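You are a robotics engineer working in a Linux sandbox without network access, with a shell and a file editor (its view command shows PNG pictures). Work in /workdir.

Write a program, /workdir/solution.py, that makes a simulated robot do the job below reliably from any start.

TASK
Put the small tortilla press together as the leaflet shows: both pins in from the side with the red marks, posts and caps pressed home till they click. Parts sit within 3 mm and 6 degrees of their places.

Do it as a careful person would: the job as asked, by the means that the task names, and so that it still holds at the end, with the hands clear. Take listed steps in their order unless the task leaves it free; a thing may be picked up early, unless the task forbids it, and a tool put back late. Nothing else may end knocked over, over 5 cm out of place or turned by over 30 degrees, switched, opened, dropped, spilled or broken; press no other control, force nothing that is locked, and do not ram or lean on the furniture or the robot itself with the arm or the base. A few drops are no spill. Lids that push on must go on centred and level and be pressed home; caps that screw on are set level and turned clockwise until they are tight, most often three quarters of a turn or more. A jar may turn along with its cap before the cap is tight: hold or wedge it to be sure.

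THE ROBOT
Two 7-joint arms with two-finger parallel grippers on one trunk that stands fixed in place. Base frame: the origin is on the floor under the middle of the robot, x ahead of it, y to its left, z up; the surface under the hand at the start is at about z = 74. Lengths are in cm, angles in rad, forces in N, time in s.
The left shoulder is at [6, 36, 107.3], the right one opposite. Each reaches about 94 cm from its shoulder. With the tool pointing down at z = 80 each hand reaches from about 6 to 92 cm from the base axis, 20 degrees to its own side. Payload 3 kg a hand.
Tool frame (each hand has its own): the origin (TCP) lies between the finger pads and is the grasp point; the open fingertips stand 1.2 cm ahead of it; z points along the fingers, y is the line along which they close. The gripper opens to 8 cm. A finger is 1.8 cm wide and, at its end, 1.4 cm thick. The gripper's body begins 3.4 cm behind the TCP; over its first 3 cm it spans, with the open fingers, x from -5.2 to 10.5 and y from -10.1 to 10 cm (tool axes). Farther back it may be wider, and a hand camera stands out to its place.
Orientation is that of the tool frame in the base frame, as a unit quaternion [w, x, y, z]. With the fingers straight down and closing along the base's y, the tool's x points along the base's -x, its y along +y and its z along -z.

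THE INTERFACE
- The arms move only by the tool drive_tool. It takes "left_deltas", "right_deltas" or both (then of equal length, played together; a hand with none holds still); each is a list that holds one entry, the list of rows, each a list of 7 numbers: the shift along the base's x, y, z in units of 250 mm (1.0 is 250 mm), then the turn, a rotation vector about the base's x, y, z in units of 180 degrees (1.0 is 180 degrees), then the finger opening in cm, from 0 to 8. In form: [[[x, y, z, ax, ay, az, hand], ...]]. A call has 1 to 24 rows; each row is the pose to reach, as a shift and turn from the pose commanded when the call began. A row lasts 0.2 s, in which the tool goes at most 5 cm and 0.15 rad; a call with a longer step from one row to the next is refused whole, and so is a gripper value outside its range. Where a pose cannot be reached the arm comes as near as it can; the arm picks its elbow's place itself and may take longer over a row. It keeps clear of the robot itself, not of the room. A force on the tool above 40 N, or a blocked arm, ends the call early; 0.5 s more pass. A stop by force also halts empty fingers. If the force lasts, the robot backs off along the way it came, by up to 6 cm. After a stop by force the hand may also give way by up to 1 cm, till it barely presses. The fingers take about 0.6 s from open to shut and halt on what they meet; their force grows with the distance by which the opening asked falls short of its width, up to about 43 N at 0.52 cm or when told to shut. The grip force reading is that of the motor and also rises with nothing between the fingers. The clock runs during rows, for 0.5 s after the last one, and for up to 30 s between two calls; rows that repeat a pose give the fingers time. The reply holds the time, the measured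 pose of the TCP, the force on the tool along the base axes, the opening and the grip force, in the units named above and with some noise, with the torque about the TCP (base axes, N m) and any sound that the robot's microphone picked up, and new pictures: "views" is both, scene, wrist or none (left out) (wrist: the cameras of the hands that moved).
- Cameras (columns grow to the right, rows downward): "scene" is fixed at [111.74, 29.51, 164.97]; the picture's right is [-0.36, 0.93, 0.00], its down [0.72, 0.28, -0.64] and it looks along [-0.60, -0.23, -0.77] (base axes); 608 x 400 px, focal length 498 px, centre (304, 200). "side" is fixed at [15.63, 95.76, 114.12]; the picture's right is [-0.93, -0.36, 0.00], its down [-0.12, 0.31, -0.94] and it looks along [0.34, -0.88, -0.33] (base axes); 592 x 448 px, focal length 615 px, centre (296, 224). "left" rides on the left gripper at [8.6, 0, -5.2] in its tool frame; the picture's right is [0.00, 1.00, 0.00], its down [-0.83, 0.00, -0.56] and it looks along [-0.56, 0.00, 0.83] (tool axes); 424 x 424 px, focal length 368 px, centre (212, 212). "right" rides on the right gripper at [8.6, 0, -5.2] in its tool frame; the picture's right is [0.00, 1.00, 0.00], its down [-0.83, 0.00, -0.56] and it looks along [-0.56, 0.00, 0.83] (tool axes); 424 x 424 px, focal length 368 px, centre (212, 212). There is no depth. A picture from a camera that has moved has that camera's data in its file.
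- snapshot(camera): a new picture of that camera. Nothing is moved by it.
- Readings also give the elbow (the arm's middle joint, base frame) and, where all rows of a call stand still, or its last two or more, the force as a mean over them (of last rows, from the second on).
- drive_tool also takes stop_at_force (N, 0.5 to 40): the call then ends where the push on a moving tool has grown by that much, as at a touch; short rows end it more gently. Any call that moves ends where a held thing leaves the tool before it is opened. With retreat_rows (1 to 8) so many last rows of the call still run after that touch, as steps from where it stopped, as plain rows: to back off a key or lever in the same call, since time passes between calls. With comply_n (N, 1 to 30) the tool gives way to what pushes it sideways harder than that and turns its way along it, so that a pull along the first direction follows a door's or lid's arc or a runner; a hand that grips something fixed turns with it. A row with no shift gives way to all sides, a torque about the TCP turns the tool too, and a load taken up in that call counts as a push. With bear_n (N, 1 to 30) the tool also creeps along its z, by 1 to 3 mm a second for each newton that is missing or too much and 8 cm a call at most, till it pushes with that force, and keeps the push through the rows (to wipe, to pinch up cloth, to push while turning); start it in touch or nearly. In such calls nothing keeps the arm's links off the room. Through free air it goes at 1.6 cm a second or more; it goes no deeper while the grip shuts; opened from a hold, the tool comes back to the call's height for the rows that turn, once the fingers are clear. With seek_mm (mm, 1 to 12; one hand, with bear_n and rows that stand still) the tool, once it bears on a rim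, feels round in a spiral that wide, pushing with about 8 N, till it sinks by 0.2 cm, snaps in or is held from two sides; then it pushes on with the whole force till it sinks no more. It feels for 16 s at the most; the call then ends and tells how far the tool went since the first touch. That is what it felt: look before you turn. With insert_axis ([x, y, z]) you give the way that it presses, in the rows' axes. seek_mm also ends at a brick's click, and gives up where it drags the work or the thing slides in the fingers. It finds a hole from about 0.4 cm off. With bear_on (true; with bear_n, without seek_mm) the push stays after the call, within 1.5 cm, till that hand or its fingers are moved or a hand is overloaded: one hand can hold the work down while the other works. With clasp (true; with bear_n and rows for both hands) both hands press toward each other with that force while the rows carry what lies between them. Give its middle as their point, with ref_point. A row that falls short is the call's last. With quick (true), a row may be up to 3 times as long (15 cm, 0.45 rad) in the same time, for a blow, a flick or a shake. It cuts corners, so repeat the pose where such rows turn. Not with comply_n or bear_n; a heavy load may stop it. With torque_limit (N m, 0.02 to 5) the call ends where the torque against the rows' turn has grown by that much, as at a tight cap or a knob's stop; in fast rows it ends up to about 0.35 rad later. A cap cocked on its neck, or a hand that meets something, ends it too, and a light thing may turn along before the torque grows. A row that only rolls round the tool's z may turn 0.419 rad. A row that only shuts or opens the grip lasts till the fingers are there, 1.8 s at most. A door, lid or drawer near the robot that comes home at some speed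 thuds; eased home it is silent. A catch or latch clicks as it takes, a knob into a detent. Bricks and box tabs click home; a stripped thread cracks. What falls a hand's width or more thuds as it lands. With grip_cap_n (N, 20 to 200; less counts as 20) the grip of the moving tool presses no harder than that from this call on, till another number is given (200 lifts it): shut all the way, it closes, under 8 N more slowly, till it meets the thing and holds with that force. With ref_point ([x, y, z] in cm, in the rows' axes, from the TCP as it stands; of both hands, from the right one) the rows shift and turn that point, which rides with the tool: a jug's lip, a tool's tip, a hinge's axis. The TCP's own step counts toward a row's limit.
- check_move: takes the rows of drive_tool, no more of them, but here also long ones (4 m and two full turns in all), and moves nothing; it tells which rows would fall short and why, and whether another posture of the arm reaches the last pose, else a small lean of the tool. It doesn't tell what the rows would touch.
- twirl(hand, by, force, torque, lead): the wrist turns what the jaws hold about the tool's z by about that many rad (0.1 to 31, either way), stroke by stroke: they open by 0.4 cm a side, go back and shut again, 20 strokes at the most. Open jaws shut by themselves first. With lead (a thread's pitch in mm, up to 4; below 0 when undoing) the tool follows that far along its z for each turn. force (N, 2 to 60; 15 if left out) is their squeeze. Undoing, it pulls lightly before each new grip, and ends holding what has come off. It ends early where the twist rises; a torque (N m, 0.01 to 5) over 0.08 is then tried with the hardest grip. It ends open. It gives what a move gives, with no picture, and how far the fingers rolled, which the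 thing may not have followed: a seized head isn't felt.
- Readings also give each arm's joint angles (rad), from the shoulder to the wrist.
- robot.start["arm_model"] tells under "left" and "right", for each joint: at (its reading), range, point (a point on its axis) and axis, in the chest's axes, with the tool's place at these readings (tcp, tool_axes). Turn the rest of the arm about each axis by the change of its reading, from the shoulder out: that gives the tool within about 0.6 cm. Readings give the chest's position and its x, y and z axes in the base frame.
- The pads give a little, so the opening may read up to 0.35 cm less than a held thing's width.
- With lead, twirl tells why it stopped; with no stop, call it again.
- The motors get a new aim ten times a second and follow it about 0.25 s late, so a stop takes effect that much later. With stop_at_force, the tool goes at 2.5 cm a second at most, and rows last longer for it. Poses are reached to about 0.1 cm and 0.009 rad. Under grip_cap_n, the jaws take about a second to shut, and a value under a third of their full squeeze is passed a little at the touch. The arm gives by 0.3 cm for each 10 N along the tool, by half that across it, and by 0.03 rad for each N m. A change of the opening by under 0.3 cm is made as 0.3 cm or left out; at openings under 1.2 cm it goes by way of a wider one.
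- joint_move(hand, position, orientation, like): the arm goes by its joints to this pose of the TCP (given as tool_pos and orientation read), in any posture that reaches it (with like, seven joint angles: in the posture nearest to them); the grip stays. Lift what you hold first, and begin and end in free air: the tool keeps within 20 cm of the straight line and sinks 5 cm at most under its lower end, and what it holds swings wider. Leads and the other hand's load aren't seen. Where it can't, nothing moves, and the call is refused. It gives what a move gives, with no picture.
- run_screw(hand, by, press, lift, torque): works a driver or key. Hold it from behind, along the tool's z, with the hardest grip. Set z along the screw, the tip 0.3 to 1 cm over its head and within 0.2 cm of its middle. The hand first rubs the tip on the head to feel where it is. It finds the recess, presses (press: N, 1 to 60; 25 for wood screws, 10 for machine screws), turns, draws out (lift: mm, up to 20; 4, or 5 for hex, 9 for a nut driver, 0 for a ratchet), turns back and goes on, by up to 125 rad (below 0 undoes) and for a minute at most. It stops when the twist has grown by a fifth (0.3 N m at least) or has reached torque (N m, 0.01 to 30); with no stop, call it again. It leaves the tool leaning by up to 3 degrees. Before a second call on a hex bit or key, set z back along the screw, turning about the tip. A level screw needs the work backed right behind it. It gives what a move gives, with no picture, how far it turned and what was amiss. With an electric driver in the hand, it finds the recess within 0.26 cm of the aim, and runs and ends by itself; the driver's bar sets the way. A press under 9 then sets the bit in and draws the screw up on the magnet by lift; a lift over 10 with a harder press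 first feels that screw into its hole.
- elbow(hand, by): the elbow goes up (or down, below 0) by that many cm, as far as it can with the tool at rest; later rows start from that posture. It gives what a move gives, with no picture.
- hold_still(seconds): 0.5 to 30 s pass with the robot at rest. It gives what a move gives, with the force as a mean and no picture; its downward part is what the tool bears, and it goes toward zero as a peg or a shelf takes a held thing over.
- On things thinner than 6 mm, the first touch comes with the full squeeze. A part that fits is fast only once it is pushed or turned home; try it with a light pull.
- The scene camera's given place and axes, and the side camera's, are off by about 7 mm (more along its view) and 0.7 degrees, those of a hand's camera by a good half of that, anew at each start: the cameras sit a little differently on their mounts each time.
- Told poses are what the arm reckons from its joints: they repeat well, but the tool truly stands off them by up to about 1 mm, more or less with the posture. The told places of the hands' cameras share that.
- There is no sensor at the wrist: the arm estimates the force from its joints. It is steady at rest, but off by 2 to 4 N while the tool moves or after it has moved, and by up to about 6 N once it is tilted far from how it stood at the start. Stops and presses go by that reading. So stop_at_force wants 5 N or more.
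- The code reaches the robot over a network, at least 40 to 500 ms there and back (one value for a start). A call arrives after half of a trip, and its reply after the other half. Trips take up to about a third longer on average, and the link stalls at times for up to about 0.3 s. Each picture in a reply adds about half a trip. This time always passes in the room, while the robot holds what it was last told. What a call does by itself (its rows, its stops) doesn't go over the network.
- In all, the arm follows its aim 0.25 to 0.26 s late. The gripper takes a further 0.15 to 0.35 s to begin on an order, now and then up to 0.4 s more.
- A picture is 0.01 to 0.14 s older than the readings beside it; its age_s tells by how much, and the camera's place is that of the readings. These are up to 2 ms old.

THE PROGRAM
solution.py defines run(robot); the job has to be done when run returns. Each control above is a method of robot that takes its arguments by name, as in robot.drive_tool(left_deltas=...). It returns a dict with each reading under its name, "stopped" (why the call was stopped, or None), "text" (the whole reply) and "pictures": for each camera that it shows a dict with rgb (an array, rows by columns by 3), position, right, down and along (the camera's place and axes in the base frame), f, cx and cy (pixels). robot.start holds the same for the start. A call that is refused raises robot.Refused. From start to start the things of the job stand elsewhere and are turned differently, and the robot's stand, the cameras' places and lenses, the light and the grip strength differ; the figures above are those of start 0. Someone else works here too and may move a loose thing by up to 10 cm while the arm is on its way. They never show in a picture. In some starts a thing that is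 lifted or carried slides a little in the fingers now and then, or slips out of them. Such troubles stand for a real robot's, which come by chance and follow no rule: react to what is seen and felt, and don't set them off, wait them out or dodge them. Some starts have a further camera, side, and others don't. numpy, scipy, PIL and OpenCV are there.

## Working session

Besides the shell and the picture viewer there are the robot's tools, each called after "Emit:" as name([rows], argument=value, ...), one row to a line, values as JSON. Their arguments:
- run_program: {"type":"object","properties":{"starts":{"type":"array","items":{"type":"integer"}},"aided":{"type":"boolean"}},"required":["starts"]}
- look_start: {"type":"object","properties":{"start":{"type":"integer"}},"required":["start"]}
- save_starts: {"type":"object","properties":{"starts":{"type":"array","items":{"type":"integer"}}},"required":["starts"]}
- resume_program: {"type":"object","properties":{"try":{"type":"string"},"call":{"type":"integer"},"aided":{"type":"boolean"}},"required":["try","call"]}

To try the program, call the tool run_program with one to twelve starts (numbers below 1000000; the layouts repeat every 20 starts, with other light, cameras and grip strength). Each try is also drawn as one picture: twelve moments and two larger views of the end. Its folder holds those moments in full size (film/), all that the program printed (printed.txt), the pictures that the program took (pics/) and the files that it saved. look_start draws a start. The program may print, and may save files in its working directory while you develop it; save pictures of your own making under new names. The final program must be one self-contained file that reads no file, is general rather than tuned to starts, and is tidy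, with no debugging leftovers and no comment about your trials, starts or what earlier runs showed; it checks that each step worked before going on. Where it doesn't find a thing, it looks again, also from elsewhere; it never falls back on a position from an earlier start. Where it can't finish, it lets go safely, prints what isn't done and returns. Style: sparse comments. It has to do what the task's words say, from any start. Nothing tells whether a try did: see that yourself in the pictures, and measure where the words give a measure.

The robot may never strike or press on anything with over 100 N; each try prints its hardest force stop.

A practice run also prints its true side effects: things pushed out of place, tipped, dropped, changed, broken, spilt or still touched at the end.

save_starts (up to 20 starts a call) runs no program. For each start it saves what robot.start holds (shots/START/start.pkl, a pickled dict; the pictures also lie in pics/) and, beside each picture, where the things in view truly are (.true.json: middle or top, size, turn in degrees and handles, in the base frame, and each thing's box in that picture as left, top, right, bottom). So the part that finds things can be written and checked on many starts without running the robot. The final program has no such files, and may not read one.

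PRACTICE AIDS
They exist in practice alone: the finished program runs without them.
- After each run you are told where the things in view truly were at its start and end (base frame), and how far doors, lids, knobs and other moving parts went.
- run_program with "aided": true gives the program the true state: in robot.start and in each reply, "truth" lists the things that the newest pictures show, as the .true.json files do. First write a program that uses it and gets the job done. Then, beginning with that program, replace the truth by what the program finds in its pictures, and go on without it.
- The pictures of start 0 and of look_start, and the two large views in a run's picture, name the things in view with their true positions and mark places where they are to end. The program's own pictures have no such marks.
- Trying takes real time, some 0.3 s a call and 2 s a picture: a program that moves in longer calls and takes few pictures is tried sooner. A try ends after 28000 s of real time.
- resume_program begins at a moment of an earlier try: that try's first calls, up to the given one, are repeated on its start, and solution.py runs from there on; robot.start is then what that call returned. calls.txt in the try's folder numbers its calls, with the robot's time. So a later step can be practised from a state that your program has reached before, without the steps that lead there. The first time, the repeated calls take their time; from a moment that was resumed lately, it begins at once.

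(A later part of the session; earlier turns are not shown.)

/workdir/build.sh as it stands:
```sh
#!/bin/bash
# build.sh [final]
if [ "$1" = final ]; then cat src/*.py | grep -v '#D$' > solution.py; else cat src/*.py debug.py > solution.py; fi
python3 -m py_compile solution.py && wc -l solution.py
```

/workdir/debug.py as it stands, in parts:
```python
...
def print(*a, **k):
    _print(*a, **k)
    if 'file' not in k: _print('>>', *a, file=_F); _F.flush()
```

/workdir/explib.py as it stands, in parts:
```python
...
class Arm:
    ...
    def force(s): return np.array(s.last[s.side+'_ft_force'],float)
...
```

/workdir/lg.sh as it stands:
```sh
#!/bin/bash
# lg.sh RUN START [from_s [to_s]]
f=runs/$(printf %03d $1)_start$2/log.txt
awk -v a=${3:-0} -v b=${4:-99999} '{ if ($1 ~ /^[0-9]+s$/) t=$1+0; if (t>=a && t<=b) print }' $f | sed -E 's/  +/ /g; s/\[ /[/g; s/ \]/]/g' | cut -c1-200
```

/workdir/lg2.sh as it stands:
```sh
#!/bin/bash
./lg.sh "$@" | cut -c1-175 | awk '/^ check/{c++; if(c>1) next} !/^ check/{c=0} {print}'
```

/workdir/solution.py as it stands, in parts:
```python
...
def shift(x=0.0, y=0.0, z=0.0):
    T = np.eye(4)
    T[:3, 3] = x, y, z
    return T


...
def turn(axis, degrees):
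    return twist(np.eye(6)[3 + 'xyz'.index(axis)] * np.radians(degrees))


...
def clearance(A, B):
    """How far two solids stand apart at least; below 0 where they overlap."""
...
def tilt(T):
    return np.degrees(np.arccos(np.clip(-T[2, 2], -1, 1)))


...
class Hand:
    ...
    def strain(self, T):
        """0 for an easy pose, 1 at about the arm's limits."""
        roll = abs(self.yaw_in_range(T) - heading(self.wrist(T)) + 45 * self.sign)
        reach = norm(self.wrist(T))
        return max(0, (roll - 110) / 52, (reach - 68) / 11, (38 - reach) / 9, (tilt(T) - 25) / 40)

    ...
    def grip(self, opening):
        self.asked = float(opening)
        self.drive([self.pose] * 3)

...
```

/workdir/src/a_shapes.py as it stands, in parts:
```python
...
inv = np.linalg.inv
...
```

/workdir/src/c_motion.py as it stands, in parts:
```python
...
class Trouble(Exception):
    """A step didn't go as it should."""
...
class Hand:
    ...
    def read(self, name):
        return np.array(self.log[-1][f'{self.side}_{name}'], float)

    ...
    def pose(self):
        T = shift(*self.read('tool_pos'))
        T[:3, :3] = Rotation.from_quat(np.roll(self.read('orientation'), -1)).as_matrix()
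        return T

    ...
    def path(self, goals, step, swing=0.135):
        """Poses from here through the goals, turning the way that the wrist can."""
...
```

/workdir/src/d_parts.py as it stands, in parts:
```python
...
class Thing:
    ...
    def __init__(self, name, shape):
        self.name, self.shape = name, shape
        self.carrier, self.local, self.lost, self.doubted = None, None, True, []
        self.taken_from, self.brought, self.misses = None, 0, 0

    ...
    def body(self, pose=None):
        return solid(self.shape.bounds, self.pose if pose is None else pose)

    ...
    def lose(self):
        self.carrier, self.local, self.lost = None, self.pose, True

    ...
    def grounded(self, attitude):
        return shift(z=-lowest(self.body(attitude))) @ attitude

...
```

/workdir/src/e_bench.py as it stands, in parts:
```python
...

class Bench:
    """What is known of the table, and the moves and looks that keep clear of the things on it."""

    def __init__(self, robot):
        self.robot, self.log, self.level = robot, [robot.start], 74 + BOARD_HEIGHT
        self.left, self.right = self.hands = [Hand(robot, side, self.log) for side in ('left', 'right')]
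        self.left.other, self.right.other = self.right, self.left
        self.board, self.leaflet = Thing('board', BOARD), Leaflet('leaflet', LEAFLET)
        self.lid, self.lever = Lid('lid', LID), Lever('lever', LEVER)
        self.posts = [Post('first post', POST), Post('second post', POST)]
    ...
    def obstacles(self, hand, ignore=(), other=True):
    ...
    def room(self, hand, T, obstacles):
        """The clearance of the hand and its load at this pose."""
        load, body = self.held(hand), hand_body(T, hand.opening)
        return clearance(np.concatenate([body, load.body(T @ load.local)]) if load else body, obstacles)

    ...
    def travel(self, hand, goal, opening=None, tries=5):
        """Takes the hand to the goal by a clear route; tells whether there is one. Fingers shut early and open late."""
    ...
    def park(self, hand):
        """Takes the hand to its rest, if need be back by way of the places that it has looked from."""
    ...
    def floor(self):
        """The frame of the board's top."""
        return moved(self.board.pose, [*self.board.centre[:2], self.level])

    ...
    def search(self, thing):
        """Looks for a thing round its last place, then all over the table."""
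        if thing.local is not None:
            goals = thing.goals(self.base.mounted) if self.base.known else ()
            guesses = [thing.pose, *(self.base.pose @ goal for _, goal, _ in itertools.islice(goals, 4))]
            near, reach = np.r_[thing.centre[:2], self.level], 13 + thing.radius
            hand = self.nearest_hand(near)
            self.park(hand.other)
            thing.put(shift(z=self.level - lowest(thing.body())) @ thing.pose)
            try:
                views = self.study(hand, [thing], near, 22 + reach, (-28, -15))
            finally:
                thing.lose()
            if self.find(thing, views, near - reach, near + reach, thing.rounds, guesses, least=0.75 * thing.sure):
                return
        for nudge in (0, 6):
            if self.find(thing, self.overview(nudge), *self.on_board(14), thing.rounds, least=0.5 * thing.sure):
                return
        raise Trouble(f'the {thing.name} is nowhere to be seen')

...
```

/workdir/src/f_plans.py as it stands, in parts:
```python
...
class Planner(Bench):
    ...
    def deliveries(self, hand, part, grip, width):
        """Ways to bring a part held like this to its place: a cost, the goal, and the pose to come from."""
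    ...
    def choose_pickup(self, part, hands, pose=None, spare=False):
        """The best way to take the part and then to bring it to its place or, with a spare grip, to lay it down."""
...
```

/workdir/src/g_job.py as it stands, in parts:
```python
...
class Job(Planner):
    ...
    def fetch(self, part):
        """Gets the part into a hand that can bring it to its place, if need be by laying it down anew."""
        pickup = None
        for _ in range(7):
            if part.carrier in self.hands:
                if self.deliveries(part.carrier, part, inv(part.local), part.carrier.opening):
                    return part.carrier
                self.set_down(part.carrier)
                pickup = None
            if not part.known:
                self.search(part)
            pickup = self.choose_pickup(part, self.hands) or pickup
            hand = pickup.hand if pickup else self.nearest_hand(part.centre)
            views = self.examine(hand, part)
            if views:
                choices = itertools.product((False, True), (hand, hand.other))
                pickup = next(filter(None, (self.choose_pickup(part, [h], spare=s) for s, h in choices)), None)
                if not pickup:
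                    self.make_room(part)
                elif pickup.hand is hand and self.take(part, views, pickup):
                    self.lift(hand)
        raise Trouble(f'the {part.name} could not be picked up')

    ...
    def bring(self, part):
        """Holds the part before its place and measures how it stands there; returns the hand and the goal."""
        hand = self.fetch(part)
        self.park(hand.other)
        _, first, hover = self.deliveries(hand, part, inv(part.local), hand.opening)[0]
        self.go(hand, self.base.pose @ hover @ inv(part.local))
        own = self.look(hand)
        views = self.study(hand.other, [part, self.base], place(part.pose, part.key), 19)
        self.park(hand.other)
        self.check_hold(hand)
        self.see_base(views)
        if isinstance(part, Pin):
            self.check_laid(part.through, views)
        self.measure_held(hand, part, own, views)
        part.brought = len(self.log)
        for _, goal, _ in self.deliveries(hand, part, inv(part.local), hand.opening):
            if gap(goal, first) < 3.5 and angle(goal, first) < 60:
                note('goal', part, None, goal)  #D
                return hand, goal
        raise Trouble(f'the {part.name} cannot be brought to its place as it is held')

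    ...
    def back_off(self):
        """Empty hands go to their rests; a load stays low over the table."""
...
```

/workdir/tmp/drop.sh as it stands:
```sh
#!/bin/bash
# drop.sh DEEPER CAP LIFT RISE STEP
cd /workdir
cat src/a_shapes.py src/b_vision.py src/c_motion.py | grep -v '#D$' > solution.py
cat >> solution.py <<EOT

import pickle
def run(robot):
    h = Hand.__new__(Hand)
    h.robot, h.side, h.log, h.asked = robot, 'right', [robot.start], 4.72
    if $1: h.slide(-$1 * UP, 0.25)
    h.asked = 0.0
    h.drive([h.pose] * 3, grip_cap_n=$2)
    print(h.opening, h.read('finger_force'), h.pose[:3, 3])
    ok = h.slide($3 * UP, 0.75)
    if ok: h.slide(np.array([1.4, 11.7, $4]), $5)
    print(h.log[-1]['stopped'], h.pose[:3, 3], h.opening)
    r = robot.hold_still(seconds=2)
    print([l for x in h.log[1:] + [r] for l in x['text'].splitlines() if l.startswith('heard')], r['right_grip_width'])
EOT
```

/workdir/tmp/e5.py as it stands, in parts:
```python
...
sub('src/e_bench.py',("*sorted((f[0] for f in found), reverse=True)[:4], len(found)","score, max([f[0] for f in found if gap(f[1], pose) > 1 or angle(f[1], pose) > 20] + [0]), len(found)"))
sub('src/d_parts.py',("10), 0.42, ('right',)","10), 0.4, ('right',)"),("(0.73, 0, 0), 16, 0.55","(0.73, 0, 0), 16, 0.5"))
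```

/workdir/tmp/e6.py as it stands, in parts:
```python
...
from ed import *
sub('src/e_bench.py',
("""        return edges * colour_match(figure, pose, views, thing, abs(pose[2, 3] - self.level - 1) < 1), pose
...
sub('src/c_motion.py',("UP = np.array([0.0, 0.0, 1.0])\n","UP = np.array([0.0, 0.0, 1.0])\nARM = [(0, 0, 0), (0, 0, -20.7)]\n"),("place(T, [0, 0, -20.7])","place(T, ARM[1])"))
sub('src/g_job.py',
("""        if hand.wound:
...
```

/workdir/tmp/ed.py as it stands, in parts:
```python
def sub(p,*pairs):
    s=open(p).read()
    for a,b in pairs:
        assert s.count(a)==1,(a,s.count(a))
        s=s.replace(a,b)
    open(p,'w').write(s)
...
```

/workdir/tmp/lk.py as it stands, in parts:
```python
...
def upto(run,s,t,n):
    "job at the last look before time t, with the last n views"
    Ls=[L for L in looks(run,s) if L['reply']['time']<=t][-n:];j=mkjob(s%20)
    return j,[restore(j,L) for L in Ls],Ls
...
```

```bash
cd /workdir && sed -i 's/h.drive(\[h.pose\] \* 3, grip_cap_n=$2)/h.drive([h.pose] * 3, **({"grip_cap_n": $2} if $2 else {}))/' tmp/drop.sh && tmp/drop.sh 0 0 3 2.1 2.0 && tail -14 solution.py
```

```text
import pickle
def run(robot):
    h = Hand.__new__(Hand)
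    h.robot, h.side, h.log, h.asked = robot, 'right', [robot.start], 4.72
    if 0: h.slide(-0 * UP, 0.25)
    h.asked = 0.0
    h.drive([h.pose] * 3, **({"grip_cap_n": 0} if 0 else {}))
    print(h.opening, h.read('finger_force'), h.pose[:3, 3])
    ok = h.slide(3 * UP, 0.75)
    if ok: h.slide(np.array([1.4, 11.7, 2.1]), 2.0)
    print(h.log[-1]['stopped'], h.pose[:3, 3], h.opening)
    r = robot.hold_still(seconds=2)
    print([l for x in h.log[1:] + [r] for l in x['text'].splitlines() if l.startswith('heard')], r['right_grip_width'])
```

Emit:
resume_program(try="036_start44", call=98)

```text
start 44: the program ran to its end; ended at 203 s after 4 calls; force stops 0; side effects: tp post1 is still touched; picture: runs/038_start44/film.png
truly, at the start (base frame, cm): press base middle [57.0, 3.4, 77.7], turned -91.0 degrees; press lid middle [61.7, 38.5, 76.9], turned 131.0 degrees; press lever middle [71.1, -22.1, 76.8], turned 172.0 degrees; long hinge pin middle [59.4, -22.8, 76.2], turned 179.0 degrees; short lever pin middle [52.3, -24.4, 76.2], turned 179.0 degrees; press post middle [47.0, 17.5, 79.2], turned -91.0 degrees; press post middle [46.6, -10.5, 79.2], turned -91.0 degrees; pin cap middle [60.1, 22.3, 76.4], turned -1.0 degrees; pin cap middle [53.1, 22.4, 76.4], turned -1.0 degrees; grey work board middle [57.8, 3.4, 75.1], turned -91.0 degrees; tortilla press leaflet middle [86.1, 8.9, 87.3], turned -90.0 degrees
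truly, at the end (base frame, cm): press base middle [57.0, 3.4, 77.7], turned -91.0 degrees; press lid middle [61.7, 38.5, 76.9], turned 131.0 degrees; press lever middle [71.1, -22.1, 76.8], turned 172.0 degrees; long hinge pin middle [59.4, -22.8, 76.2], turned 179.0 degrees; short lever pin middle [52.3, -24.4, 76.2], turned 179.0 degrees; press post middle [48.0, 5.6, 80.3], turned -91.0 degrees; press post middle [47.9, 1.2, 84.4], turned -91.0 degrees; pin cap middle [60.1, 22.3, 76.4], turned -1.0 degrees; pin cap middle [53.1, 22.4, 76.4], turned -1.0 degrees; grey work board middle [57.8, 3.4, 75.1], turned -91.0 degrees; tortilla press leaflet middle [86.1, 8.9, 87.3], turned -90.0 degrees
2.92 25.2 [ 46.58 -10.47  81.89]
None [47.92  1.2  86.95] 2.92
[] 2.92
```

```bash
cd /workdir && cat tmp/ed.py; python3 - <<'EOF'
import sys; sys.path.insert(0,'tmp')
s=open('src/g_job.py').read()
s=s.replace('''        """Gets the part into a hand that can bring it to its place, if need be by laying it down anew."""''','''        """Gets the part into a hand, if need be by laying it down anew; returns the hand and its best delivery."""''')
s=s.replace('''                if self.deliveries(part.carrier, part, inv(part.local), part.carrier.opening):
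                    return part.carrier
''','''                deliveries = self.deliveries(part.carrier, part, inv(part.local), part.carrier.opening)
                if deliveries:
                    return part.carrier, deliveries[0]
''')
s=s.replace('''        hand = self.fetch(part)
        self.park(hand.other)
        _, first, hover = self.deliveries(hand, part, inv(part.local), hand.opening)[0]
''','''        hand, (_, first, hover) = self.fetch(part)
        self.park(hand.other)
''')
open('src/g_job.py','w').write(s)
EOF
./build.sh; ./lg2.sh 36 49 | grep -E "take|press|home" | cut -c1-100
```

```text
def sub(p,*pairs):
    s=open(p).read()
    for a,b in pairs:
        assert s.count(a)==1,(a,s.count(a))
        s=s.replace(a,b)
    open(p,'w').write(s)
def between(p,a,b,new):
    s=open(p).read()
    assert s.count(a)==1,(a,s.count(a))
    i=s.index(a);k=s.index(b,i+1) if b else len(s)
    open(p,'w').write(s[:i]+new+s[k:])
1956 solution.py
112s take first post right 0.24 0.23 2.92 1.80 
172s press first post True 16.40 4 
194s take second post left 0.24 0.10 2.92 1.80 
260s press second post True 16.30 3 
277s take lid left 0.75 0.20 3.00 1.80 
371s take long pin right 0.91 0.05 1.72 1.80 
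453s home long pin True 0.01 0 
469s take long pin's cap left 1.48 1.07 1.70 0.80 
539s home long pin True -0.03 0 
567s press long pin's cap True 17.30 7 
588s take lever right 1.79 11.01 2.20 1.10 
682s take short pin right 0.59 0.08 1.72 1.80 
754s home short pin True -0.02 0 
770s take short pin's cap left 0.35 1.47 1.70 0.80 
840s home short pin True 0.07 22 
864s press short pin's cap True 17.69 6 
>> The press is together.
```

```bash
cd /workdir && cat > tmp/force.py <<'EOF'
"force.py RUN START TIME PART ATTITUDE HEIGHT: resume, dropping the part in that attitude on a free spot first"
import sys,subprocess
run,s,t,part,att,h=sys.argv[1:7]
where=sys.argv[7] if len(sys.argv)>7 else 'None'
subprocess.run(['python3','resume.py',run,s,t,'DROP(j)'])
open('solution.py','a').write(f'''
def DROP(j):
    part=j.{part}; j.back_off(); hand,_=j.fetch(part); j.park(hand.other)
    R=part.grounded({att}); grip=inv(part.local); where={where}
    spots=[j.floor@shift(x,y)@turn('z',yaw) for x in (0,-5,5,-9,9) for y in hand.sign*np.array([22,28,18,34]) for yaw in range(0,360,30)]
    taken=np.concatenate([j.obstacles(hand,other=False)[1:],*j.cradles])
    need=3
    if where is not None:
        spots=[shift(*where[:2],j.level)@turn('z',yaw) for yaw in range(0,360,15)]; need=0.1
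    for S in spots:
        T=shift(z={h})@S@R@grip
        if hand.strain(T)<1.05 and clearance(part.body(S@R),taken)>need and j.room(hand,T,j.obstacles(hand))>0.1 and j.travel(hand,T): break
    else: raise SystemExit('no spot')
    print('drop at',T[:3,3],tilt(T)); hand.grip(hand.opening+1.5); part.lose(); j.back_off()
''')
EOF
python3 tmp/force.py 36 49 765 "caps[1]" "turn('y',62)" 1.2
```

```text
1956 solution.py
try 036_start49 call 366 time 764.1
```

Emit:
resume_program(try="036_start49", call=366, aided=true)

```text
start 49: the program crashed; ended at 818 s after 25 calls; force stops 0; side effects: tp pivot cap is still touched; picture: runs/039_start49/film.png
truly, at the start (base frame, cm): press base middle [55.6, 12.3, 77.7], turned -90.0 degrees; press lid middle [56.5, 45.6, 76.9], turned -89.0 degrees; press lever middle [70.6, -2.2, 76.6], turned 6.0 degrees; long hinge pin middle [58.4, -13.8, 76.2], turned -180.0 degrees; short lever pin middle [51.4, -15.5, 76.2], turned -180.0 degrees; press post middle [45.3, 26.3, 79.2], turned -90.0 degrees; press post middle [45.4, -1.7, 79.2], turned -90.0 degrees; pin cap middle [58.4, 31.3, 76.4], turned 0.0 degrees; pin cap middle [51.4, 31.3, 76.4], turned 0.0 degrees; grey work board middle [56.4, 12.3, 75.1], turned -90.0 degrees; tortilla press leaflet middle [86.5, 9.2, 87.3], turned -91.0 degrees
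truly, at the end (base frame, cm): press base middle [55.6, 12.4, 77.7], turned -90.0 degrees; press lid middle [57.9, 12.4, 79.7], turned -90.0 degrees; press lever middle [58.4, 12.4, 82.6], turned -90.0 degrees; long hinge pin middle [65.4, 12.2, 79.0], turned -180.0 degrees; short lever pin middle [46.6, 12.2, 82.6], turned -180.0 degrees; press post middle [46.6, 14.4, 80.3], turned -89.0 degrees; press post middle [46.6, 10.2, 80.3], turned -90.0 degrees; pin cap middle [65.3, 18.4, 79.0], turned 0.0 degrees; pin cap middle [51.4, 31.3, 79.3], turned 0.0 degrees; grey work board middle [56.4, 12.3, 75.1], turned -90.0 degrees; tortilla press leaflet middle [86.5, 9.2, 87.3], turned -91.0 degrees
no spot
```

```bash
cd /workdir && python3 - <<'EOF'
s=open('tmp/force.py').read()
s=s.replace("    for S in spots:\n        T=shift(z={h})@S@R@grip","    for up,S in itertools.product((0,.7,1.4,2.1,3),spots):\n        T=shift(z={h}+up)@S@R@grip")
s=s.replace("print('drop at',T[:3,3],tilt(T))","print('drop at',T[:3,3],tilt(T),up)")
open('tmp/force.py','w').write(s)
EOF
python3 tmp/force.py 36 49 765 "caps[1]" "turn('y',-60)" 0.6
```

```text
1956 solution.py
try 036_start49 call 366 time 764.1
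```

Emit:
resume_program(try="036_start49", call=366, aided=true)

```text
start 49: the program crashed; ended at 816 s after 25 calls; force stops 0; side effects: tp pivot cap is still touched; picture: runs/040_start49/film.png
truly, at the start (base frame, cm): press base middle [55.6, 12.3, 77.7], turned -90.0 degrees; press lid middle [56.5, 45.6, 76.9], turned -89.0 degrees; press lever middle [70.6, -2.2, 76.6], turned 6.0 degrees; long hinge pin middle [58.4, -13.8, 76.2], turned -180.0 degrees; short lever pin middle [51.4, -15.5, 76.2], turned -180.0 degrees; press post middle [45.3, 26.3, 79.2], turned -90.0 degrees; press post middle [45.4, -1.7, 79.2], turned -90.0 degrees; pin cap middle [58.4, 31.3, 76.4], turned 0.0 degrees; pin cap middle [51.4, 31.3, 76.4], turned 0.0 degrees; grey work board middle [56.4, 12.3, 75.1], turned -90.0 degrees; tortilla press leaflet middle [86.5, 9.2, 87.3], turned -91.0 degrees
truly, at the end (base frame, cm): press base middle [55.6, 12.4, 77.7], turned -90.0 degrees; press lid middle [57.9, 12.4, 79.7], turned -90.0 degrees; press lever middle [58.4, 12.4, 82.6], turned -90.0 degrees; long hinge pin middle [65.4, 12.2, 79.0], turned -180.0 degrees; short lever pin middle [46.6, 12.2, 82.6], turned -180.0 degrees; press post middle [46.6, 14.4, 80.3], turned -89.0 degrees; press post middle [46.6, 10.2, 80.3], turned -90.0 degrees; pin cap middle [65.3, 18.4, 79.0], turned 0.0 degrees; pin cap middle [51.4, 31.3, 79.4], turned 1.0 degrees; grey work board middle [56.4, 12.3, 75.1], turned -90.0 degrees; tortilla press leaflet middle [86.5, 9.2, 87.3], turned -91.0 degrees
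no spot
```

```bash
cd /workdir && cat tmp/lk.py; tail -5 runs/040_start49/log.txt; tail -22 solution.py | cut -c1-200
```

```text
import sys; sys.path.insert(0,'/workdir/tmp')
from t2 import *
def looks(run,s):
    out=[]
    with open(f'/workdir/runs/{run:03d}_start{s}/looks.pkl','rb') as f:
        while True:
            try: out.append(pickle.load(f))
            except EOFError: return out
def restore(j,L):
    "state at the time of a look; returns its view"
    j.log.append(L['reply']);j.level=L['level']
    for h,m in zip(j.hands,L['mounts']): h.mount=m
    by={t.name:t for t in j.things+[j.board]};by.update(left=j.left,right=j.right)
    for n,lost,local,c in L['state']: by[n].lost,by[n].local,by[n].carrier=lost,local,by.get(c)
    p=L['reply']['pictures'][L['side']];getattr(j,L['side']).focal=p['f']
    return View(getattr(j,L['side']),L['reply'],j.things)
def upto(run,s,t,n):
    "job at the last look before time t, with the last n views"
    Ls=[L for L in looks(run,s) if L['reply']['time']<=t][-n:];j=mkjob(s%20)
    return j,[restore(j,L) for L in Ls],Ls
def overlay(V,items,fn='/workdir/tmp/a.png',k=2,crop=None):
    ims=[]
    for v in V:
        im=cv2.resize(v.rgb[...,::-1].astype(np.uint8),None,fx=k,fy=k,interpolation=cv2.INTER_CUBIC)
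        for th,T in items:
            p,uv,_,_=v.outline(th.figure,T,th)
            for u in uv: cv2.circle(im,tuple(int(x) for x in (u+.5)*k),1 if k>2 else 0,(0,255,0),-1)
        if crop is not None:
            c=np.clip((v.project(np.array([crop[0]]))[0]*k).astype(int),crop[1],424*k-crop[1]);im=im[c[1]-crop[1]:c[1]+crop[1],c[0]-crop[1]:c[0]+crop[1]]
        ims.append(im[::-1,::-1])
    cv2.imwrite(fn,np.hstack(ims))
780s take short pin's cap  left 0.36 1.71 1.70 0.80 
796s unwind   left [-0.1  -0.46 -0.42  2.62 -0.23  0.96 -0.35] 
802s refit short pin's cap @[51.39 31.38 76.4 ] -90 0.56 0.65  ERR [-0.01  0.08 -0.  ] tilt 90
811s cap touch short pin's cap  True 0.92 0.17 
814s gripped short pin's cap  1.68 1.70 
    for h,m in zip(j.hands,mounts): h.mount=m
    by={t.name:t for t in j.things+[j.board]};by.update(left=j.left,right=j.right)
    for S in (first,state):
        for n,lost,local,c in S: by[n].lost,by[n].local,by[n].carrier=lost,local,by.get(c)
        if S is first: j.cradles=[p.body() for p in (j.lever,*j.pins,*j.caps) if p.known]
    for h in j.hands: h.asked=0.0 if j.held(h) or h.opening<.2 else min(8.0,h.opening)
    DROP(j)
    job.assemble();job.clear_away();print('missing',[p.name for p in job.missing])

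def DROP(j):
    part=j.caps[1]; j.back_off(); hand,_=j.fetch(part); j.park(hand.other)
    R=part.grounded(turn('y',-60)); grip=inv(part.local); where=None
    spots=[j.floor@shift(x,y)@turn('z',yaw) for x in (0,-5,5,-9,9) for y in hand.sign*np.array([22,28,18,34]) for yaw in range(0,360,30)]
    taken=np.concatenate([j.obstacles(hand,other=False)[1:],*j.cradles])
    need=3
    if where is not None:
        spots=[shift(*where[:2],j.level)@turn('z',yaw) for yaw in range(0,360,15)]; need=0.1
    for up,S in itertools.product((0,.7,1.4,2.1,3),spots):
        T=shift(z=0.6+up)@S@R@grip
        if hand.strain(T)<1.05 and clearance(part.body(S@R),taken)>need and j.room(hand,T,j.obstacles(hand))>0.1 and j.travel(hand,T): break
    else: raise SystemExit('no spot')
    print('drop at',T[:3,3],tilt(T),up); hand.grip(hand.opening+1.5); part.lose(); j.back_off()
```

```bash
cd /workdir && ./build.sh && cd tmp && cat > t20.py <<'EOF'
from lk import *
j,V,Ls=upto(40,49,803,1)
part=j.caps[1];hand=j.left
p=j.choose_pickup(part,[hand]);print(p.grip)
grip=p.grip
part.put(hand.pose@inv(grip),hand)
for a in (60,-60):
  R=part.grounded(turn('y',a))
  for yaw in (0,90,180,270):
    S=j.floor@shift(0,28)@turn('z',yaw)
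    print(a,yaw,[ (round(hand.strain(T),2),round(j.room(hand,T,j.obstacles(hand)),2)) for T in [shift(z=u)@S@R@grip for u in (.6,2,3.6,5)]], hand.opening)
EOF
python3 t20.py
```

```text
1956 solution.py
[[-1.    0.    0.   -0.3 ]
 [ 0.    1.    0.    0.  ]
 [-0.    0.   -1.    1.03]
 [ 0.    0.    0.    1.  ]]
60 0 [(np.float64(0.87), np.float64(-0.48)), (np.float64(0.87), np.float64(0.92)), (np.float64(0.87), np.float64(2.52)), (np.float64(0.87), np.float64(3.92))] 2.5
60 90 [(np.float64(0.87), np.float64(-0.47)), (np.float64(0.87), np.float64(0.93)), (np.float64(0.87), np.float64(2.53)), (np.float64(0.87), np.float64(3.93))] 2.5
60 180 [(np.float64(0.88), np.float64(-0.49)), (np.float64(0.88), np.float64(0.91)), (np.float64(0.88), np.float64(2.51)), (np.float64(0.88), np.float64(3.91))] 2.5
60 270 [(np.float64(0.88), np.float64(-0.49)), (np.float64(0.88), np.float64(0.91)), (np.float64(0.88), np.float64(2.51)), (np.float64(0.88), np.float64(3.91))] 2.5
-60 0 [(np.float64(0.88), np.float64(-5.9)), (np.float64(0.88), np.float64(-4.5)), (np.float64(0.88), np.float64(-2.9)), (np.float64(0.88), np.float64(-1.5))] 2.5
-60 90 [(np.float64(0.88), np.float64(-5.91)), (np.float64(0.88), np.float64(-4.51)), (np.float64(0.88), np.float64(-2.91)), (np.float64(0.88), np.float64(-1.51))] 2.5
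-60 180 [(np.float64(0.87), np.float64(-5.89)), (np.float64(0.87), np.float64(-4.49)), (np.float64(0.87), np.float64(-2.89)), (np.float64(0.87), np.float64(-1.49))] 2.5
-60 270 [(np.float64(0.87), np.float64(-5.88)), (np.float64(0.87), np.float64(-4.48)), (np.float64(0.87), np.float64(-2.88)), (np.float64(0.87), np.float64(-1.48))] 2.5
```

```bash
cd /workdir && python3 tmp/force.py 36 49 765 "caps[1]" "turn('y',60)" 1.3
```

```text
1956 solution.py
try 036_start49 call 366 time 764.1
```

Emit:
resume_program(try="036_start49", call=366, aided=true)

```text
start 49: the program ran to its end; ended at 1025 s after 141 calls; force stops 0; side effects: none; picture: runs/041_start49/film.png
truly, at the start (base frame, cm): press base middle [55.6, 12.3, 77.7], turned -90.0 degrees; press lid middle [56.5, 45.6, 76.9], turned -89.0 degrees; press lever middle [70.6, -2.2, 76.6], turned 6.0 degrees; long hinge pin middle [58.4, -13.8, 76.2], turned -180.0 degrees; short lever pin middle [51.4, -15.5, 76.2], turned -180.0 degrees; press post middle [45.3, 26.3, 79.2], turned -90.0 degrees; press post middle [45.4, -1.7, 79.2], turned -90.0 degrees; pin cap middle [58.4, 31.3, 76.4], turned 0.0 degrees; pin cap middle [51.4, 31.3, 76.4], turned 0.0 degrees; grey work board middle [56.4, 12.3, 75.1], turned -90.0 degrees; tortilla press leaflet middle [86.5, 9.2, 87.3], turned -91.0 degrees
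truly, at the end (base frame, cm): press base middle [55.6, 12.4, 77.7], turned -90.0 degrees; press lid middle [57.9, 12.4, 79.7], turned -90.0 degrees; press lever middle [58.4, 12.4, 82.6], turned -90.0 degrees; long hinge pin middle [65.4, 12.3, 79.0], turned -180.0 degrees; short lever pin middle [46.6, 12.2, 82.6], turned -180.0 degrees; press post middle [46.6, 14.5, 80.3], turned -90.0 degrees; press post middle [46.6, 10.3, 80.3], turned -90.0 degrees; pin cap middle [65.4, 18.5, 79.0], turned 0.0 degrees; pin cap middle [46.6, 16.4, 82.6], turned -180.0 degrees
drop at [57.13 40.4  78.59] 59.75987542762831 0
missing []
```

```bash
cd /workdir && ./lg2.sh 41 49 | cut -c1-170; python3 tmp/force.py 36 49 570 "lever" "turn('y',62)" 1.0; ./lg2.sh 36 49 560 600
```

```text
780s study short pin's cap 2 75 0.02 0.02 0.03 
780s find short pin's cap @[51.41 31.37 76.39] -90 0.50 0.38 77 ERR [0.01 0.07 -0.01] tilt 90
780s face short pin's cap 0 -0.19 
780s take short pin's cap left 0.35 1.44 1.70 0.80 
796s unwind left [-0.21 -0.44 -0.31 2.61 -0.16 0.96 -0.41] 
802s refit short pin's cap @[51.4 31.37 76.38] -90 0.62 0.68 ERR [-0. 0.07 -0.02] tilt 90
811s cap touch short pin's cap True 0.90 0.17 
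814s gripped short pin's cap 1.68 1.70 
>> drop at [57.13 40.4 78.59] 59.75987542762831 0
841s study short pin's cap 2 27 0.06 0.06 0.11 
841s find short pin's cap @[57.02 40.44 76.48] 87 0.70 0.32 27 ERR [0.02 0.04 0.48] tilt 0
853s study short pin's cap 2 74 0.03 0.02 0.03 
853s find short pin's cap @[56.99 40.42 76.07] -137 0.63 0.30 23 ERR [-0.01 0.02 0.07] tilt 0
853s face short pin's cap 0 -0.38 
853s take short pin's cap left 1.95 17.36 1.70 0.80 
862s refit short pin's cap @[57. 40.42 76.06] -174 0.69 0.80 ERR [-0. 0.02 0.06] tilt 0
871s gripped short pin's cap 1.64 1.70 
873s set down short pin's cap @[64.45 32.41 76.24] -135 [64.45 32.41 76.48 | 32.9 13.7 -131.6] 44.03 ERR [7.45 -7.99 0.24] tilt 0
897s study short pin's cap 2 67 0.02 0.03 0.03 
897s find short pin's cap @[65.1 32.73 76.06] -136 0.50 0.49 23 ERR [-0. 0.03 -0.04] tilt 90
897s face short pin's cap 0.30 -0.19 
897s take short pin's cap left 0.52 0.79 1.70 0.80 
904s refit short pin's cap @[65.09 32.74 76.08] -135 0.56 0.65 ERR [-0.01 0.04 -0.02] tilt 90
916s cap touch short pin's cap True -0.05 0.82 
918s gripped short pin's cap 1.72 1.70 
936s study short pin's cap 2 1 0.05 0.08 0.07 
941s see base @[55.61 12.43 77.97] -90 0.70 0.71 0.03 ERR [0.01 0.03 0.07] tilt 0
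941s held short pin's cap @[46.64 18.82 83.67] -90 0.71 54 [0.10 0.03 -0.03 | -0.0 0.9 0.1] ERR [0.04 0.12 0.07] tilt 90
941s goal short pin's cap [-4.23 -9.80 7.40 | 0.0 0.0 0.0] 
954s home short pin True 0.06 22 
964s cap on short pin's cap 0.00 0.00 0.84 
982s press short pin's cap True 16.80 6 
989s head short pin's cap [5.88 -9.69 8.05] 
1006s study lid 2 56 0.03 0.02 0.03 
1006s see base @[55.58 12.38 77.96] -90 0.59 0.60 0.03 ERR [-0.02 -0.02 0.06] tilt 0
1006s refit lid @[57.85 12.43 80.04] -90 0.52 0.62 ERR [-0.02 0.03 0.06] tilt 0
1006s aside lid -0.04 
1016s study lever 2 65 0.03 0.02 0.03 
1016s see base @[55.59 12.38 77.95] -90 0.57 0.57 0.02 ERR [-0.01 -0.02 0.05] tilt 0
1016s refit lever @[58.34 12.47 82.71] -90 0.66 0.74 ERR [-0.06 0.07 0.11] tilt 0
1016s aside lever -0.08 
>> missing []
1956 solution.py
try 036_start49 call 232 time 514.0
567s press long pin's cap True 17.30 7 
573s head long pin's cap [7.41 8.97 4.52] 
588s study lever 2 39 0.04 0.05 0.04 
588s find lever @[70.31 -2.19 76.34] 6 1.03 0.82 31 ERR [0.01 0.01 0.04] tilt 0
588s face lever 0.47 -0.37 
588s take lever right 1.79 11.01 2.20 1.10 
599s unwind right [0.14 -0.52 -0.65 2.6 -0.36 1. -0.25] 
```

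```bash
cd /workdir && python3 tmp/force.py 36 49 586 "lever" "turn('y',60)" 1.0
```

```text
1956 solution.py
try 036_start49 call 266 time 583.4
```

Emit:
resume_program(try="036_start49", call=266, aided=true)

```text
start 49: the program crashed; ended at 631 s after 24 calls; force stops 0; side effects: tp lever is still touched; picture: runs/042_start49/film.png
truly, at the start (base frame, cm): press base middle [55.6, 12.3, 77.7], turned -90.0 degrees; press lid middle [56.5, 45.6, 76.9], turned -89.0 degrees; press lever middle [70.6, -2.2, 76.6], turned 6.0 degrees; long hinge pin middle [58.4, -13.8, 76.2], turned -180.0 degrees; short lever pin middle [51.4, -15.5, 76.2], turned -180.0 degrees; press post middle [45.3, 26.3, 79.2], turned -90.0 degrees; press post middle [45.4, -1.7, 79.2], turned -90.0 degrees; pin cap middle [58.4, 31.3, 76.4], turned 0.0 degrees; pin cap middle [51.4, 31.3, 76.4], turned 0.0 degrees; grey work board middle [56.4, 12.3, 75.1], turned -90.0 degrees; tortilla press leaflet middle [86.5, 9.2, 87.3], turned -91.0 degrees
truly, at the end (base frame, cm): press base middle [55.6, 12.4, 77.7], turned -90.0 degrees; press lid middle [57.9, 12.4, 79.7], turned -90.0 degrees; press lever middle [70.3, -2.3, 79.4], turned 7.0 degrees; long hinge pin middle [65.4, 12.2, 79.0], turned -180.0 degrees; short lever pin middle [51.4, -15.5, 76.2], turned -180.0 degrees; press post middle [46.6, 14.4, 80.3], turned -89.0 degrees; press post middle [46.6, 10.2, 80.3], turned -90.0 degrees; pin cap middle [65.4, 18.4, 79.0], turned 0.0 degrees; pin cap middle [51.4, 31.3, 76.4], turned 0.0 degrees; tortilla press leaflet middle [86.5, 9.2, 87.3], turned -91.0 degrees; grey work board middle [56.4, 12.3, 75.1], turned -90.0 degrees
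no spot
```

```bash
cd /workdir && python3 tmp/force.py 36 49 586 "lever" "turn('y',56)" 5.5
```

```text
1956 solution.py
try 036_start49 call 266 time 583.4
```

Emit:
resume_program(try="036_start49", call=266, aided=true)

```text
start 49: the program ran to its end; ended at 8084 s after 1881 calls; force stops 0; side effects: tp lever on the floor; picture: runs/043_start49/film.png
truly, at the start (base frame, cm): press base middle [55.6, 12.3, 77.7], turned -90.0 degrees; press lid middle [56.5, 45.6, 76.9], turned -89.0 degrees; press lever middle [70.6, -2.2, 76.6], turned 6.0 degrees; long hinge pin middle [58.4, -13.8, 76.2], turned -180.0 degrees; short lever pin middle [51.4, -15.5, 76.2], turned -180.0 degrees; press post middle [45.3, 26.3, 79.2], turned -90.0 degrees; press post middle [45.4, -1.7, 79.2], turned -90.0 degrees; pin cap middle [58.4, 31.3, 76.4], turned 0.0 degrees; pin cap middle [51.4, 31.3, 76.4], turned 0.0 degrees; grey work board middle [56.4, 12.3, 75.1], turned -90.0 degrees; tortilla press leaflet middle [86.5, 9.2, 87.3], turned -91.0 degrees
truly, at the end (base frame, cm): press base middle [55.6, 12.4, 77.7], turned -90.0 degrees; press lid middle [57.9, 12.4, 79.7], turned -90.0 degrees; press lever middle [34.8, -18.7, 1.1], turned -85.0 degrees; long hinge pin middle [65.4, 12.2, 79.0], turned -180.0 degrees; short lever pin middle [51.4, -15.5, 76.2], turned -180.0 degrees; press post middle [46.6, 14.4, 80.3], turned -89.0 degrees; press post middle [46.6, 10.2, 80.3], turned -90.0 degrees; pin cap middle [65.4, 18.4, 79.0], turned 0.0 degrees; pin cap middle [51.4, 31.3, 76.4], turned 0.0 degrees
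drop at [36.23 -4.92 82.79] 55.922015672020244 0
Trouble: the lever could not be picked up.
Trouble: the lever could not be picked up.
Trouble: the lever could not be picked up.
Trouble: the lever could not be picked up.
Trouble: the lever could not be picked up.
Trouble: the lever is nowhere to be seen.
Trouble: the lever is nowhere to be seen.
Trouble: the lever could not be picked up.
Trouble: the lever is nowhere to be seen.
missing ['lever', 'short pin', "short pin's cap"]
```

```bash
cd /workdir; ./lg2.sh 43 49 | cut -c1-130 | grep -E "find|take|Trouble|gripped" | head -50; sed -i 's/spots=\[j.floor@shift(x,y)@turn(.z.,yaw) for/spots=[j.floor@shift(x,y)@turn("z",yaw)@shift(*-place(R,part.middle)*[1,1,0]) for/; s/if hand.strain(T)<1.05 and/if hand.strain(T)<1.05 and j.over_board(place(S@R,np.reshape(part.shape.bounds,(-1,3))),3).all() and/' tmp/force.py; python3 tmp/force.py 36 49 586 "lever" "turn('y',56)" 5.5
```

```text
600s find lever @[70.32 -2.19 76.35] 6 1.04 0.82 31 ERR [0.02 0.01 0.05] tilt 0
600s take lever right 1.56 10.71 2.20 1.80 
628s gripped lever 2.18 2.20 
662s find lever @[42.98 -30.92 75.11] 90 0.32 0.31 116 ERR [8.18 -12.22 74.01] tilt 0
712s find lever @[38.78 47.23 75.34] 0 0.42 0.42 114 ERR [3.98 65.93 74.24] tilt 0
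751s find lever @[47.21 54.33 79.22] 90 0.15 0.14 115 ERR [12.41 73.03 78.12] tilt 0
782s find lever @[53.14 55.47 75.3] 90 0.27 0.26 116 ERR [18.34 74.17 74.2] tilt 0
833s find lever @[38.77 42.79 75.52] 0 0.43 0.42 114 ERR [3.97 61.49 74.42] tilt 0
873s find lever @[41.1 47.67 76.25] 0 0.12 0.10 115 ERR [6.3 66.37 75.15] tilt 0
902s find lever @[54.93 55.5 75.23] 90 0.25 0.25 116 ERR [20.13 74.2 74.13] tilt 0
949s find lever @[38.79 44.94 75.86] 0 0.43 0.41 114 ERR [3.99 63.64 74.76] tilt 0
988s find lever @[45.46 54.91 76.8] 90 0.19 0.19 115 ERR [10.66 73.61 75.7] tilt 0
1018s find lever @[55.68 55.55 75.06] -90 0.27 0.27 116 ERR [20.88 74.25 73.96] tilt 0
1065s find lever @[50.42 55.11 77.14] 90 0.37 0.36 114 ERR [15.62 73.81 76.04] tilt 0
1107s find lever @[54.89 54.64 77.32] 90 0.16 0.15 115 ERR [20.09 73.34 76.22] tilt 0
1136s find lever @[62.85 55.79 74.8] -90 0.23 0.23 116 ERR [28.05 74.49 73.7] tilt 0
1185s find lever @[38.76 49.66 75.3] 0 0.40 0.37 114 ERR [3.96 68.36 74.2] tilt 0
1224s find lever @[38.86 48.56 74.28] 0 0.16 0.15 115 ERR [4.06 67.26 73.18] tilt 0
1253s find lever @[38.5 45.91 73.87] -0 0.22 0.22 116 ERR [3.7 64.61 72.77] tilt 0
1301s find lever @[53.37 55.32 76.1] -90 0.37 0.37 114 ERR [18.57 74.02 75.] tilt 0
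1341s find lever @[52.9 55.78 75.72] -89 0.23 0.18 115 ERR [18.1 74.48 74.62] tilt 0
1372s find lever @[73.38 51.09 76.51] 0 0.30 0.29 116 ERR [38.58 69.79 75.41] tilt 0
1418s find lever @[59.51 55.27 76.52] -90 0.36 0.35 114 ERR [24.71 73.97 75.42] tilt 0
1459s find lever @[58.02 54.04 76.97] -90 0.18 0.16 115 ERR [23.22 72.74 75.87] tilt 0
1486s find lever @[65.4 55.76 74.76] -90 0.24 0.23 116 ERR [30.6 74.46 73.66] tilt 0
1532s find lever @[56.79 55.25 76.55] -90 0.36 0.35 114 ERR [21.99 73.95 75.45] tilt 0
>> Trouble: the lever could not be picked up.
1575s find lever @[57.76 54.04 76.97] -90 0.17 0.16 115 ERR [22.96 72.74 75.87] tilt 0
1606s find lever @[73.66 48.52 76.04] 0 0.28 0.27 116 ERR [38.86 67.22 74.94] tilt 0
1655s find lever @[50.31 54.84 78.84] 90 0.35 0.34 114 ERR [15.51 73.54 77.74] tilt 0
1696s find lever @[40.25 49.02 76.92] 0 0.16 0.16 115 ERR [5.45 67.72 75.82] tilt 0
1729s find lever @[73.85 52.24 75.74] 0 0.29 0.28 116 ERR [39.05 70.94 74.64] tilt 0
1780s find lever @[38.84 38.86 76.12] 0 0.35 0.34 114 ERR [4.04 57.56 75.02] tilt 0
1821s find lever @[41.1 45.9 76.33] 0 0.11 0.08 115 ERR [6.3 64.6 75.23] tilt 0
1853s find lever @[50.6 55.57 74.96] 90 0.27 0.26 116 ERR [15.8 74.27 73.86] tilt 0
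1899s find lever @[61.2 55.26 76.74] -90 0.34 0.33 114 ERR [26.4 73.96 75.64] tilt 0
1939s find lever @[58.23 54.03 76.99] -90 0.18 0.18 115 ERR [23.43 72.73 75.89] tilt 0
1968s find lever @[60.87 55.75 74.63] -90 0.24 0.22 116 ERR [26.07 74.45 73.53] tilt 0
2014s find lever @[54.31 54.47 81.26] 90 0.33 0.32 114 ERR [19.51 73.17 80.16] tilt 0
2059s find lever @[54.57 54.19 77.45] 90 0.17 0.16 115 ERR [19.77 72.89 76.35] tilt 0
2090s find lever @[39.01 52.94 75.87] -0 0.27 0.27 116 ERR [4.21 71.64 74.77] tilt 0
2139s find lever @[38.78 41.33 75.89] 0 0.39 0.38 114 ERR [3.98 60.03 74.79] tilt 0
2178s find lever @[41.09 47.53 76.31] 0 0.11 0.11 115 ERR [6.29 66.23 75.21] tilt 0
2212s find lever @[50.62 55.59 75.] 90 0.27 0.26 116 ERR [15.82 74.29 73.9] tilt 0
2264s find lever @[59.46 54.56 80.94] -90 0.35 0.34 114 ERR [24.66 73.26 79.84] tilt 0
2305s find lever @[71.4 54.2 76.44] 0 0.15 0.14 115 ERR [36.6 72.9 75.34] tilt 0
2340s find lever @[39.46 50.18 77.13] 0 0.17 0.16 116 ERR [4.66 68.88 76.03] tilt 0
2391s find lever @[49.19 54.51 80.86] 90 0.35 0.32 114 ERR [14.39 73.21 79.76] tilt 0
>> Trouble: the lever could not be picked up.
2433s find lever @[40.97 49.16 76.31] 0 0.12 0.12 115 ERR [6.17 67.86 75.21] tilt 0
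1956 solution.py
try 036_start49 call 266 time 583.4
```

Emit:
resume_program(try="036_start49", call=266, aided=true)

```text
start 49: the program crashed; ended at 631 s after 24 calls; force stops 0; side effects: tp lever is still touched; picture: runs/044_start49/film.png
truly, at the start (base frame, cm): press base middle [55.6, 12.3, 77.7], turned -90.0 degrees; press lid middle [56.5, 45.6, 76.9], turned -89.0 degrees; press lever middle [70.6, -2.2, 76.6], turned 6.0 degrees; long hinge pin middle [58.4, -13.8, 76.2], turned -180.0 degrees; short lever pin middle [51.4, -15.5, 76.2], turned -180.0 degrees; press post middle [45.3, 26.3, 79.2], turned -90.0 degrees; press post middle [45.4, -1.7, 79.2], turned -90.0 degrees; pin cap middle [58.4, 31.3, 76.4], turned 0.0 degrees; pin cap middle [51.4, 31.3, 76.4], turned 0.0 degrees; grey work board middle [56.4, 12.3, 75.1], turned -90.0 degrees; tortilla press leaflet middle [86.5, 9.2, 87.3], turned -91.0 degrees
truly, at the end (base frame, cm): press base middle [55.6, 12.4, 77.7], turned -90.0 degrees; press lid middle [57.9, 12.4, 79.7], turned -90.0 degrees; press lever middle [70.3, -2.3, 79.4], turned 6.0 degrees; long hinge pin middle [65.4, 12.2, 79.0], turned -180.0 degrees; short lever pin middle [51.4, -15.5, 76.2], turned -180.0 degrees; press post middle [46.6, 14.4, 80.3], turned -89.0 degrees; press post middle [46.6, 10.2, 80.3], turned -90.0 degrees; pin cap middle [65.4, 18.4, 79.0], turned 0.0 degrees; pin cap middle [51.4, 31.3, 76.4], turned 0.0 degrees; tortilla press leaflet middle [86.5, 9.2, 87.3], turned -91.0 degrees; grey work board middle [56.4, 12.3, 75.1], turned -90.0 degrees
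no spot
```

```bash
cd /workdir && python3 - <<'EOF'
import sys; sys.path.insert(0,'tmp')
from ed import *
sub('src/d_parts.py',("self.taken_from, self.brought, self.misses = None, 0, 0","self.taken_from, self.brought, self.misses, self.searches = None, 0, 0, 0"))
sub('src/e_bench.py',('''        """Looks for a thing round its last place, then all over the table."""
''','''        """Looks for a thing round its last place, then all over the table."""
        thing.searches += 1
        if thing.searches > MOST_SEARCHES:
            thing.lose()
            raise Trouble(f'the search for the {thing.name} is given up')
'''),('''class Bench:
''','''MOST_SEARCHES = 8


class Bench:
'''))
s=open('tmp/force.py').read()
s=s.replace("for x in (0,-5,5,-9,9) for y in hand.sign*np.array([22,28,18,34]) for yaw in range(0,360,30)","for x in (0,-5,5,-9,9) for y in hand.sign*np.array([22,28,18,34,37,14]) for yaw in range(0,360,30)").replace("need=3\n","need=1.5\n").replace(",3).all()",",1.5).all()")
open('tmp/force.py','w').write(s)
EOF
sed -n 1,8p src/e_bench.py; grep -n "def lose" -A2 src/d_parts.py; python3 tmp/force.py 36 49 586 "lever" "turn('y',56)" 5.5
```

```text
# ---------------------------------------------------------------- looking and moving among the things

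MOST_SEARCHES = 8


class Bench:
65:    def lose(self):
66-        self.carrier, self.local, self.lost = None, self.pose, True
67-
1963 solution.py
try 036_start49 call 266 time 583.4
```

Emit:
resume_program(try="036_start49", call=266, aided=true)

```text
start 49: the program ran to its end; ended at 978 s after 202 calls; force stops 0; side effects: none; picture: runs/045_start49/film.png
truly, at the start (base frame, cm): press base middle [55.6, 12.3, 77.7], turned -90.0 degrees; press lid middle [56.5, 45.6, 76.9], turned -89.0 degrees; press lever middle [70.6, -2.2, 76.6], turned 6.0 degrees; long hinge pin middle [58.4, -13.8, 76.2], turned -180.0 degrees; short lever pin middle [51.4, -15.5, 76.2], turned -180.0 degrees; press post middle [45.3, 26.3, 79.2], turned -90.0 degrees; press post middle [45.4, -1.7, 79.2], turned -90.0 degrees; pin cap middle [58.4, 31.3, 76.4], turned 0.0 degrees; pin cap middle [51.4, 31.3, 76.4], turned 0.0 degrees; grey work board middle [56.4, 12.3, 75.1], turned -90.0 degrees; tortilla press leaflet middle [86.5, 9.2, 87.3], turned -91.0 degrees
truly, at the end (base frame, cm): press base middle [55.6, 12.4, 77.7], turned -90.0 degrees; press lid middle [57.9, 12.4, 79.7], turned -90.0 degrees; press lever middle [58.4, 12.4, 82.6], turned 90.0 degrees; long hinge pin middle [65.4, 12.3, 79.0], turned -180.0 degrees; short lever pin middle [46.6, 12.2, 82.6], turned -180.0 degrees; press post middle [46.6, 14.5, 80.3], turned -90.0 degrees; press post middle [46.6, 10.3, 80.3], turned -90.0 degrees; pin cap middle [65.4, 18.5, 79.0], turned 0.0 degrees; pin cap middle [46.6, 16.4, 82.6], turned 0.0 degrees
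drop at [ 57.09 -23.99  82.7 ] 55.921678708829305 0
missing []
```

```bash
cd /workdir && ./lg2.sh 45 49 | cut -c1-150 | head -36; python3 resume.py 36 49 111 'print([p.name for p in j.neighbours(j.posts[1])]); j.back_off(); j.make_room(j.posts[1]); j.clear_away(); return'
```

```text
602s study lever 2 39 0.04 0.05 0.04 
602s find lever @[70.34 -2.19 76.34] 6 1.03 0.83 31 ERR [0.04 0.01 0.04] tilt 0
602s face lever 0.53 -0.37 
602s take lever right 1.80 11.00 2.20 1.10 
613s unwind right [-0.08 -0.47 -0.44 2.62 -0.24 0.95 -0.35] 
620s refit lever @[70.31 -2.2 76.37] 6 0.85 0.86 ERR [0.01 0. 0.07] tilt 0
628s gripped lever 2.18 2.20 
>> drop at [57.09 -23.99 82.7] 55.921678708829305 0
659s study lever 2 25 0.06 0.06 0.12 
659s find lever @[56.75 -28.81 76.45] 88 0.88 0.72 32 ERR [0.05 0.09 0.15] tilt 180
675s study lever 2 53 0.03 0.02 0.03 
675s find lever @[56.68 -28.88 76.36] 88 0.93 0.62 31 ERR [-0.02 0.02 0.06] tilt 180
675s face lever 0.30 -0.29 
675s take lever right 1.03 0.64 2.20 1.80 
685s refit lever @[56.68 -28.87 76.37] 88 0.81 0.87 ERR [-0.02 0.03 0.07] tilt 180
692s gripped lever 2.18 2.20 
 check left fall short: row 3 (row 3: the arm would meet the other arm; short by 8.7 cm and 0.035 rad; no clear posture reaches the last pose 
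714s study lever 2 1 0.06 0.04 0.04 
718s see base @[55.6 12.35 77.96] -90 0.51 0.52 0.04 ERR [-0. -0.05 0.06] tilt 0
718s held lever @[58.48 12.3 86.] -90 0.72 72 [0.01 0.04 0.05 | 0.2 0.3 0.0] ERR [-0.02 0. 0.1] tilt 180
718s goal lever [0.00 -9.80 7.40 | 0.0 0.0 0.0] 
725s probe lever 0 0 0 1.30 2.00 0.00 -2.40 
729s laid lever -0.04 0.02 -0.05 
746s study lever 2 65 0.06 0.04 0.06 
746s see base @[55.59 12.41 77.97] -90 0.68 0.68 0.03 ERR [-0.01 0.01 0.07] tilt 0
746s refit lever @[58.35 12.37 82.76] -90 0.81 0.84 ERR [-0.05 -0.03 0.16] tilt 180
746s checked lever -0.04 -0.04 0.07 0.41 
760s study short pin 2 67 0.02 0.02 0.02 
760s find short pin @[51.42 -16.12 76.2] 90 0.71 0.26 23 ERR [0.02 -0.02 0.] tilt 90
760s take short pin right 0.59 0.03 1.72 1.80 
770s refit short pin @[51.41 -16.11 76.21] 90 0.67 0.73 ERR [0.01 -0.01 0.01] tilt 90
776s gripped short pin 1.68 1.72 
 check left fall short: row 4 (row 4: the arm would meet the other arm; short by 2.7 cm and 0.017 rad; no clear posture reaches the last pose 
793s study short pin 2 1 0.06 0.05 0.06 
800s see base @[55.58 12.36 77.97] -90 0.63 0.63 0.02 ERR [-0.02 -0.04 0.07] tilt 0
800s refit lever @[58.38 12.45 82.78] -90 0.72 0.80 ERR [-0.02 0.05 0.18] tilt 180
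1963 solution.py
try 036_start49 call 45 time 106.3
```

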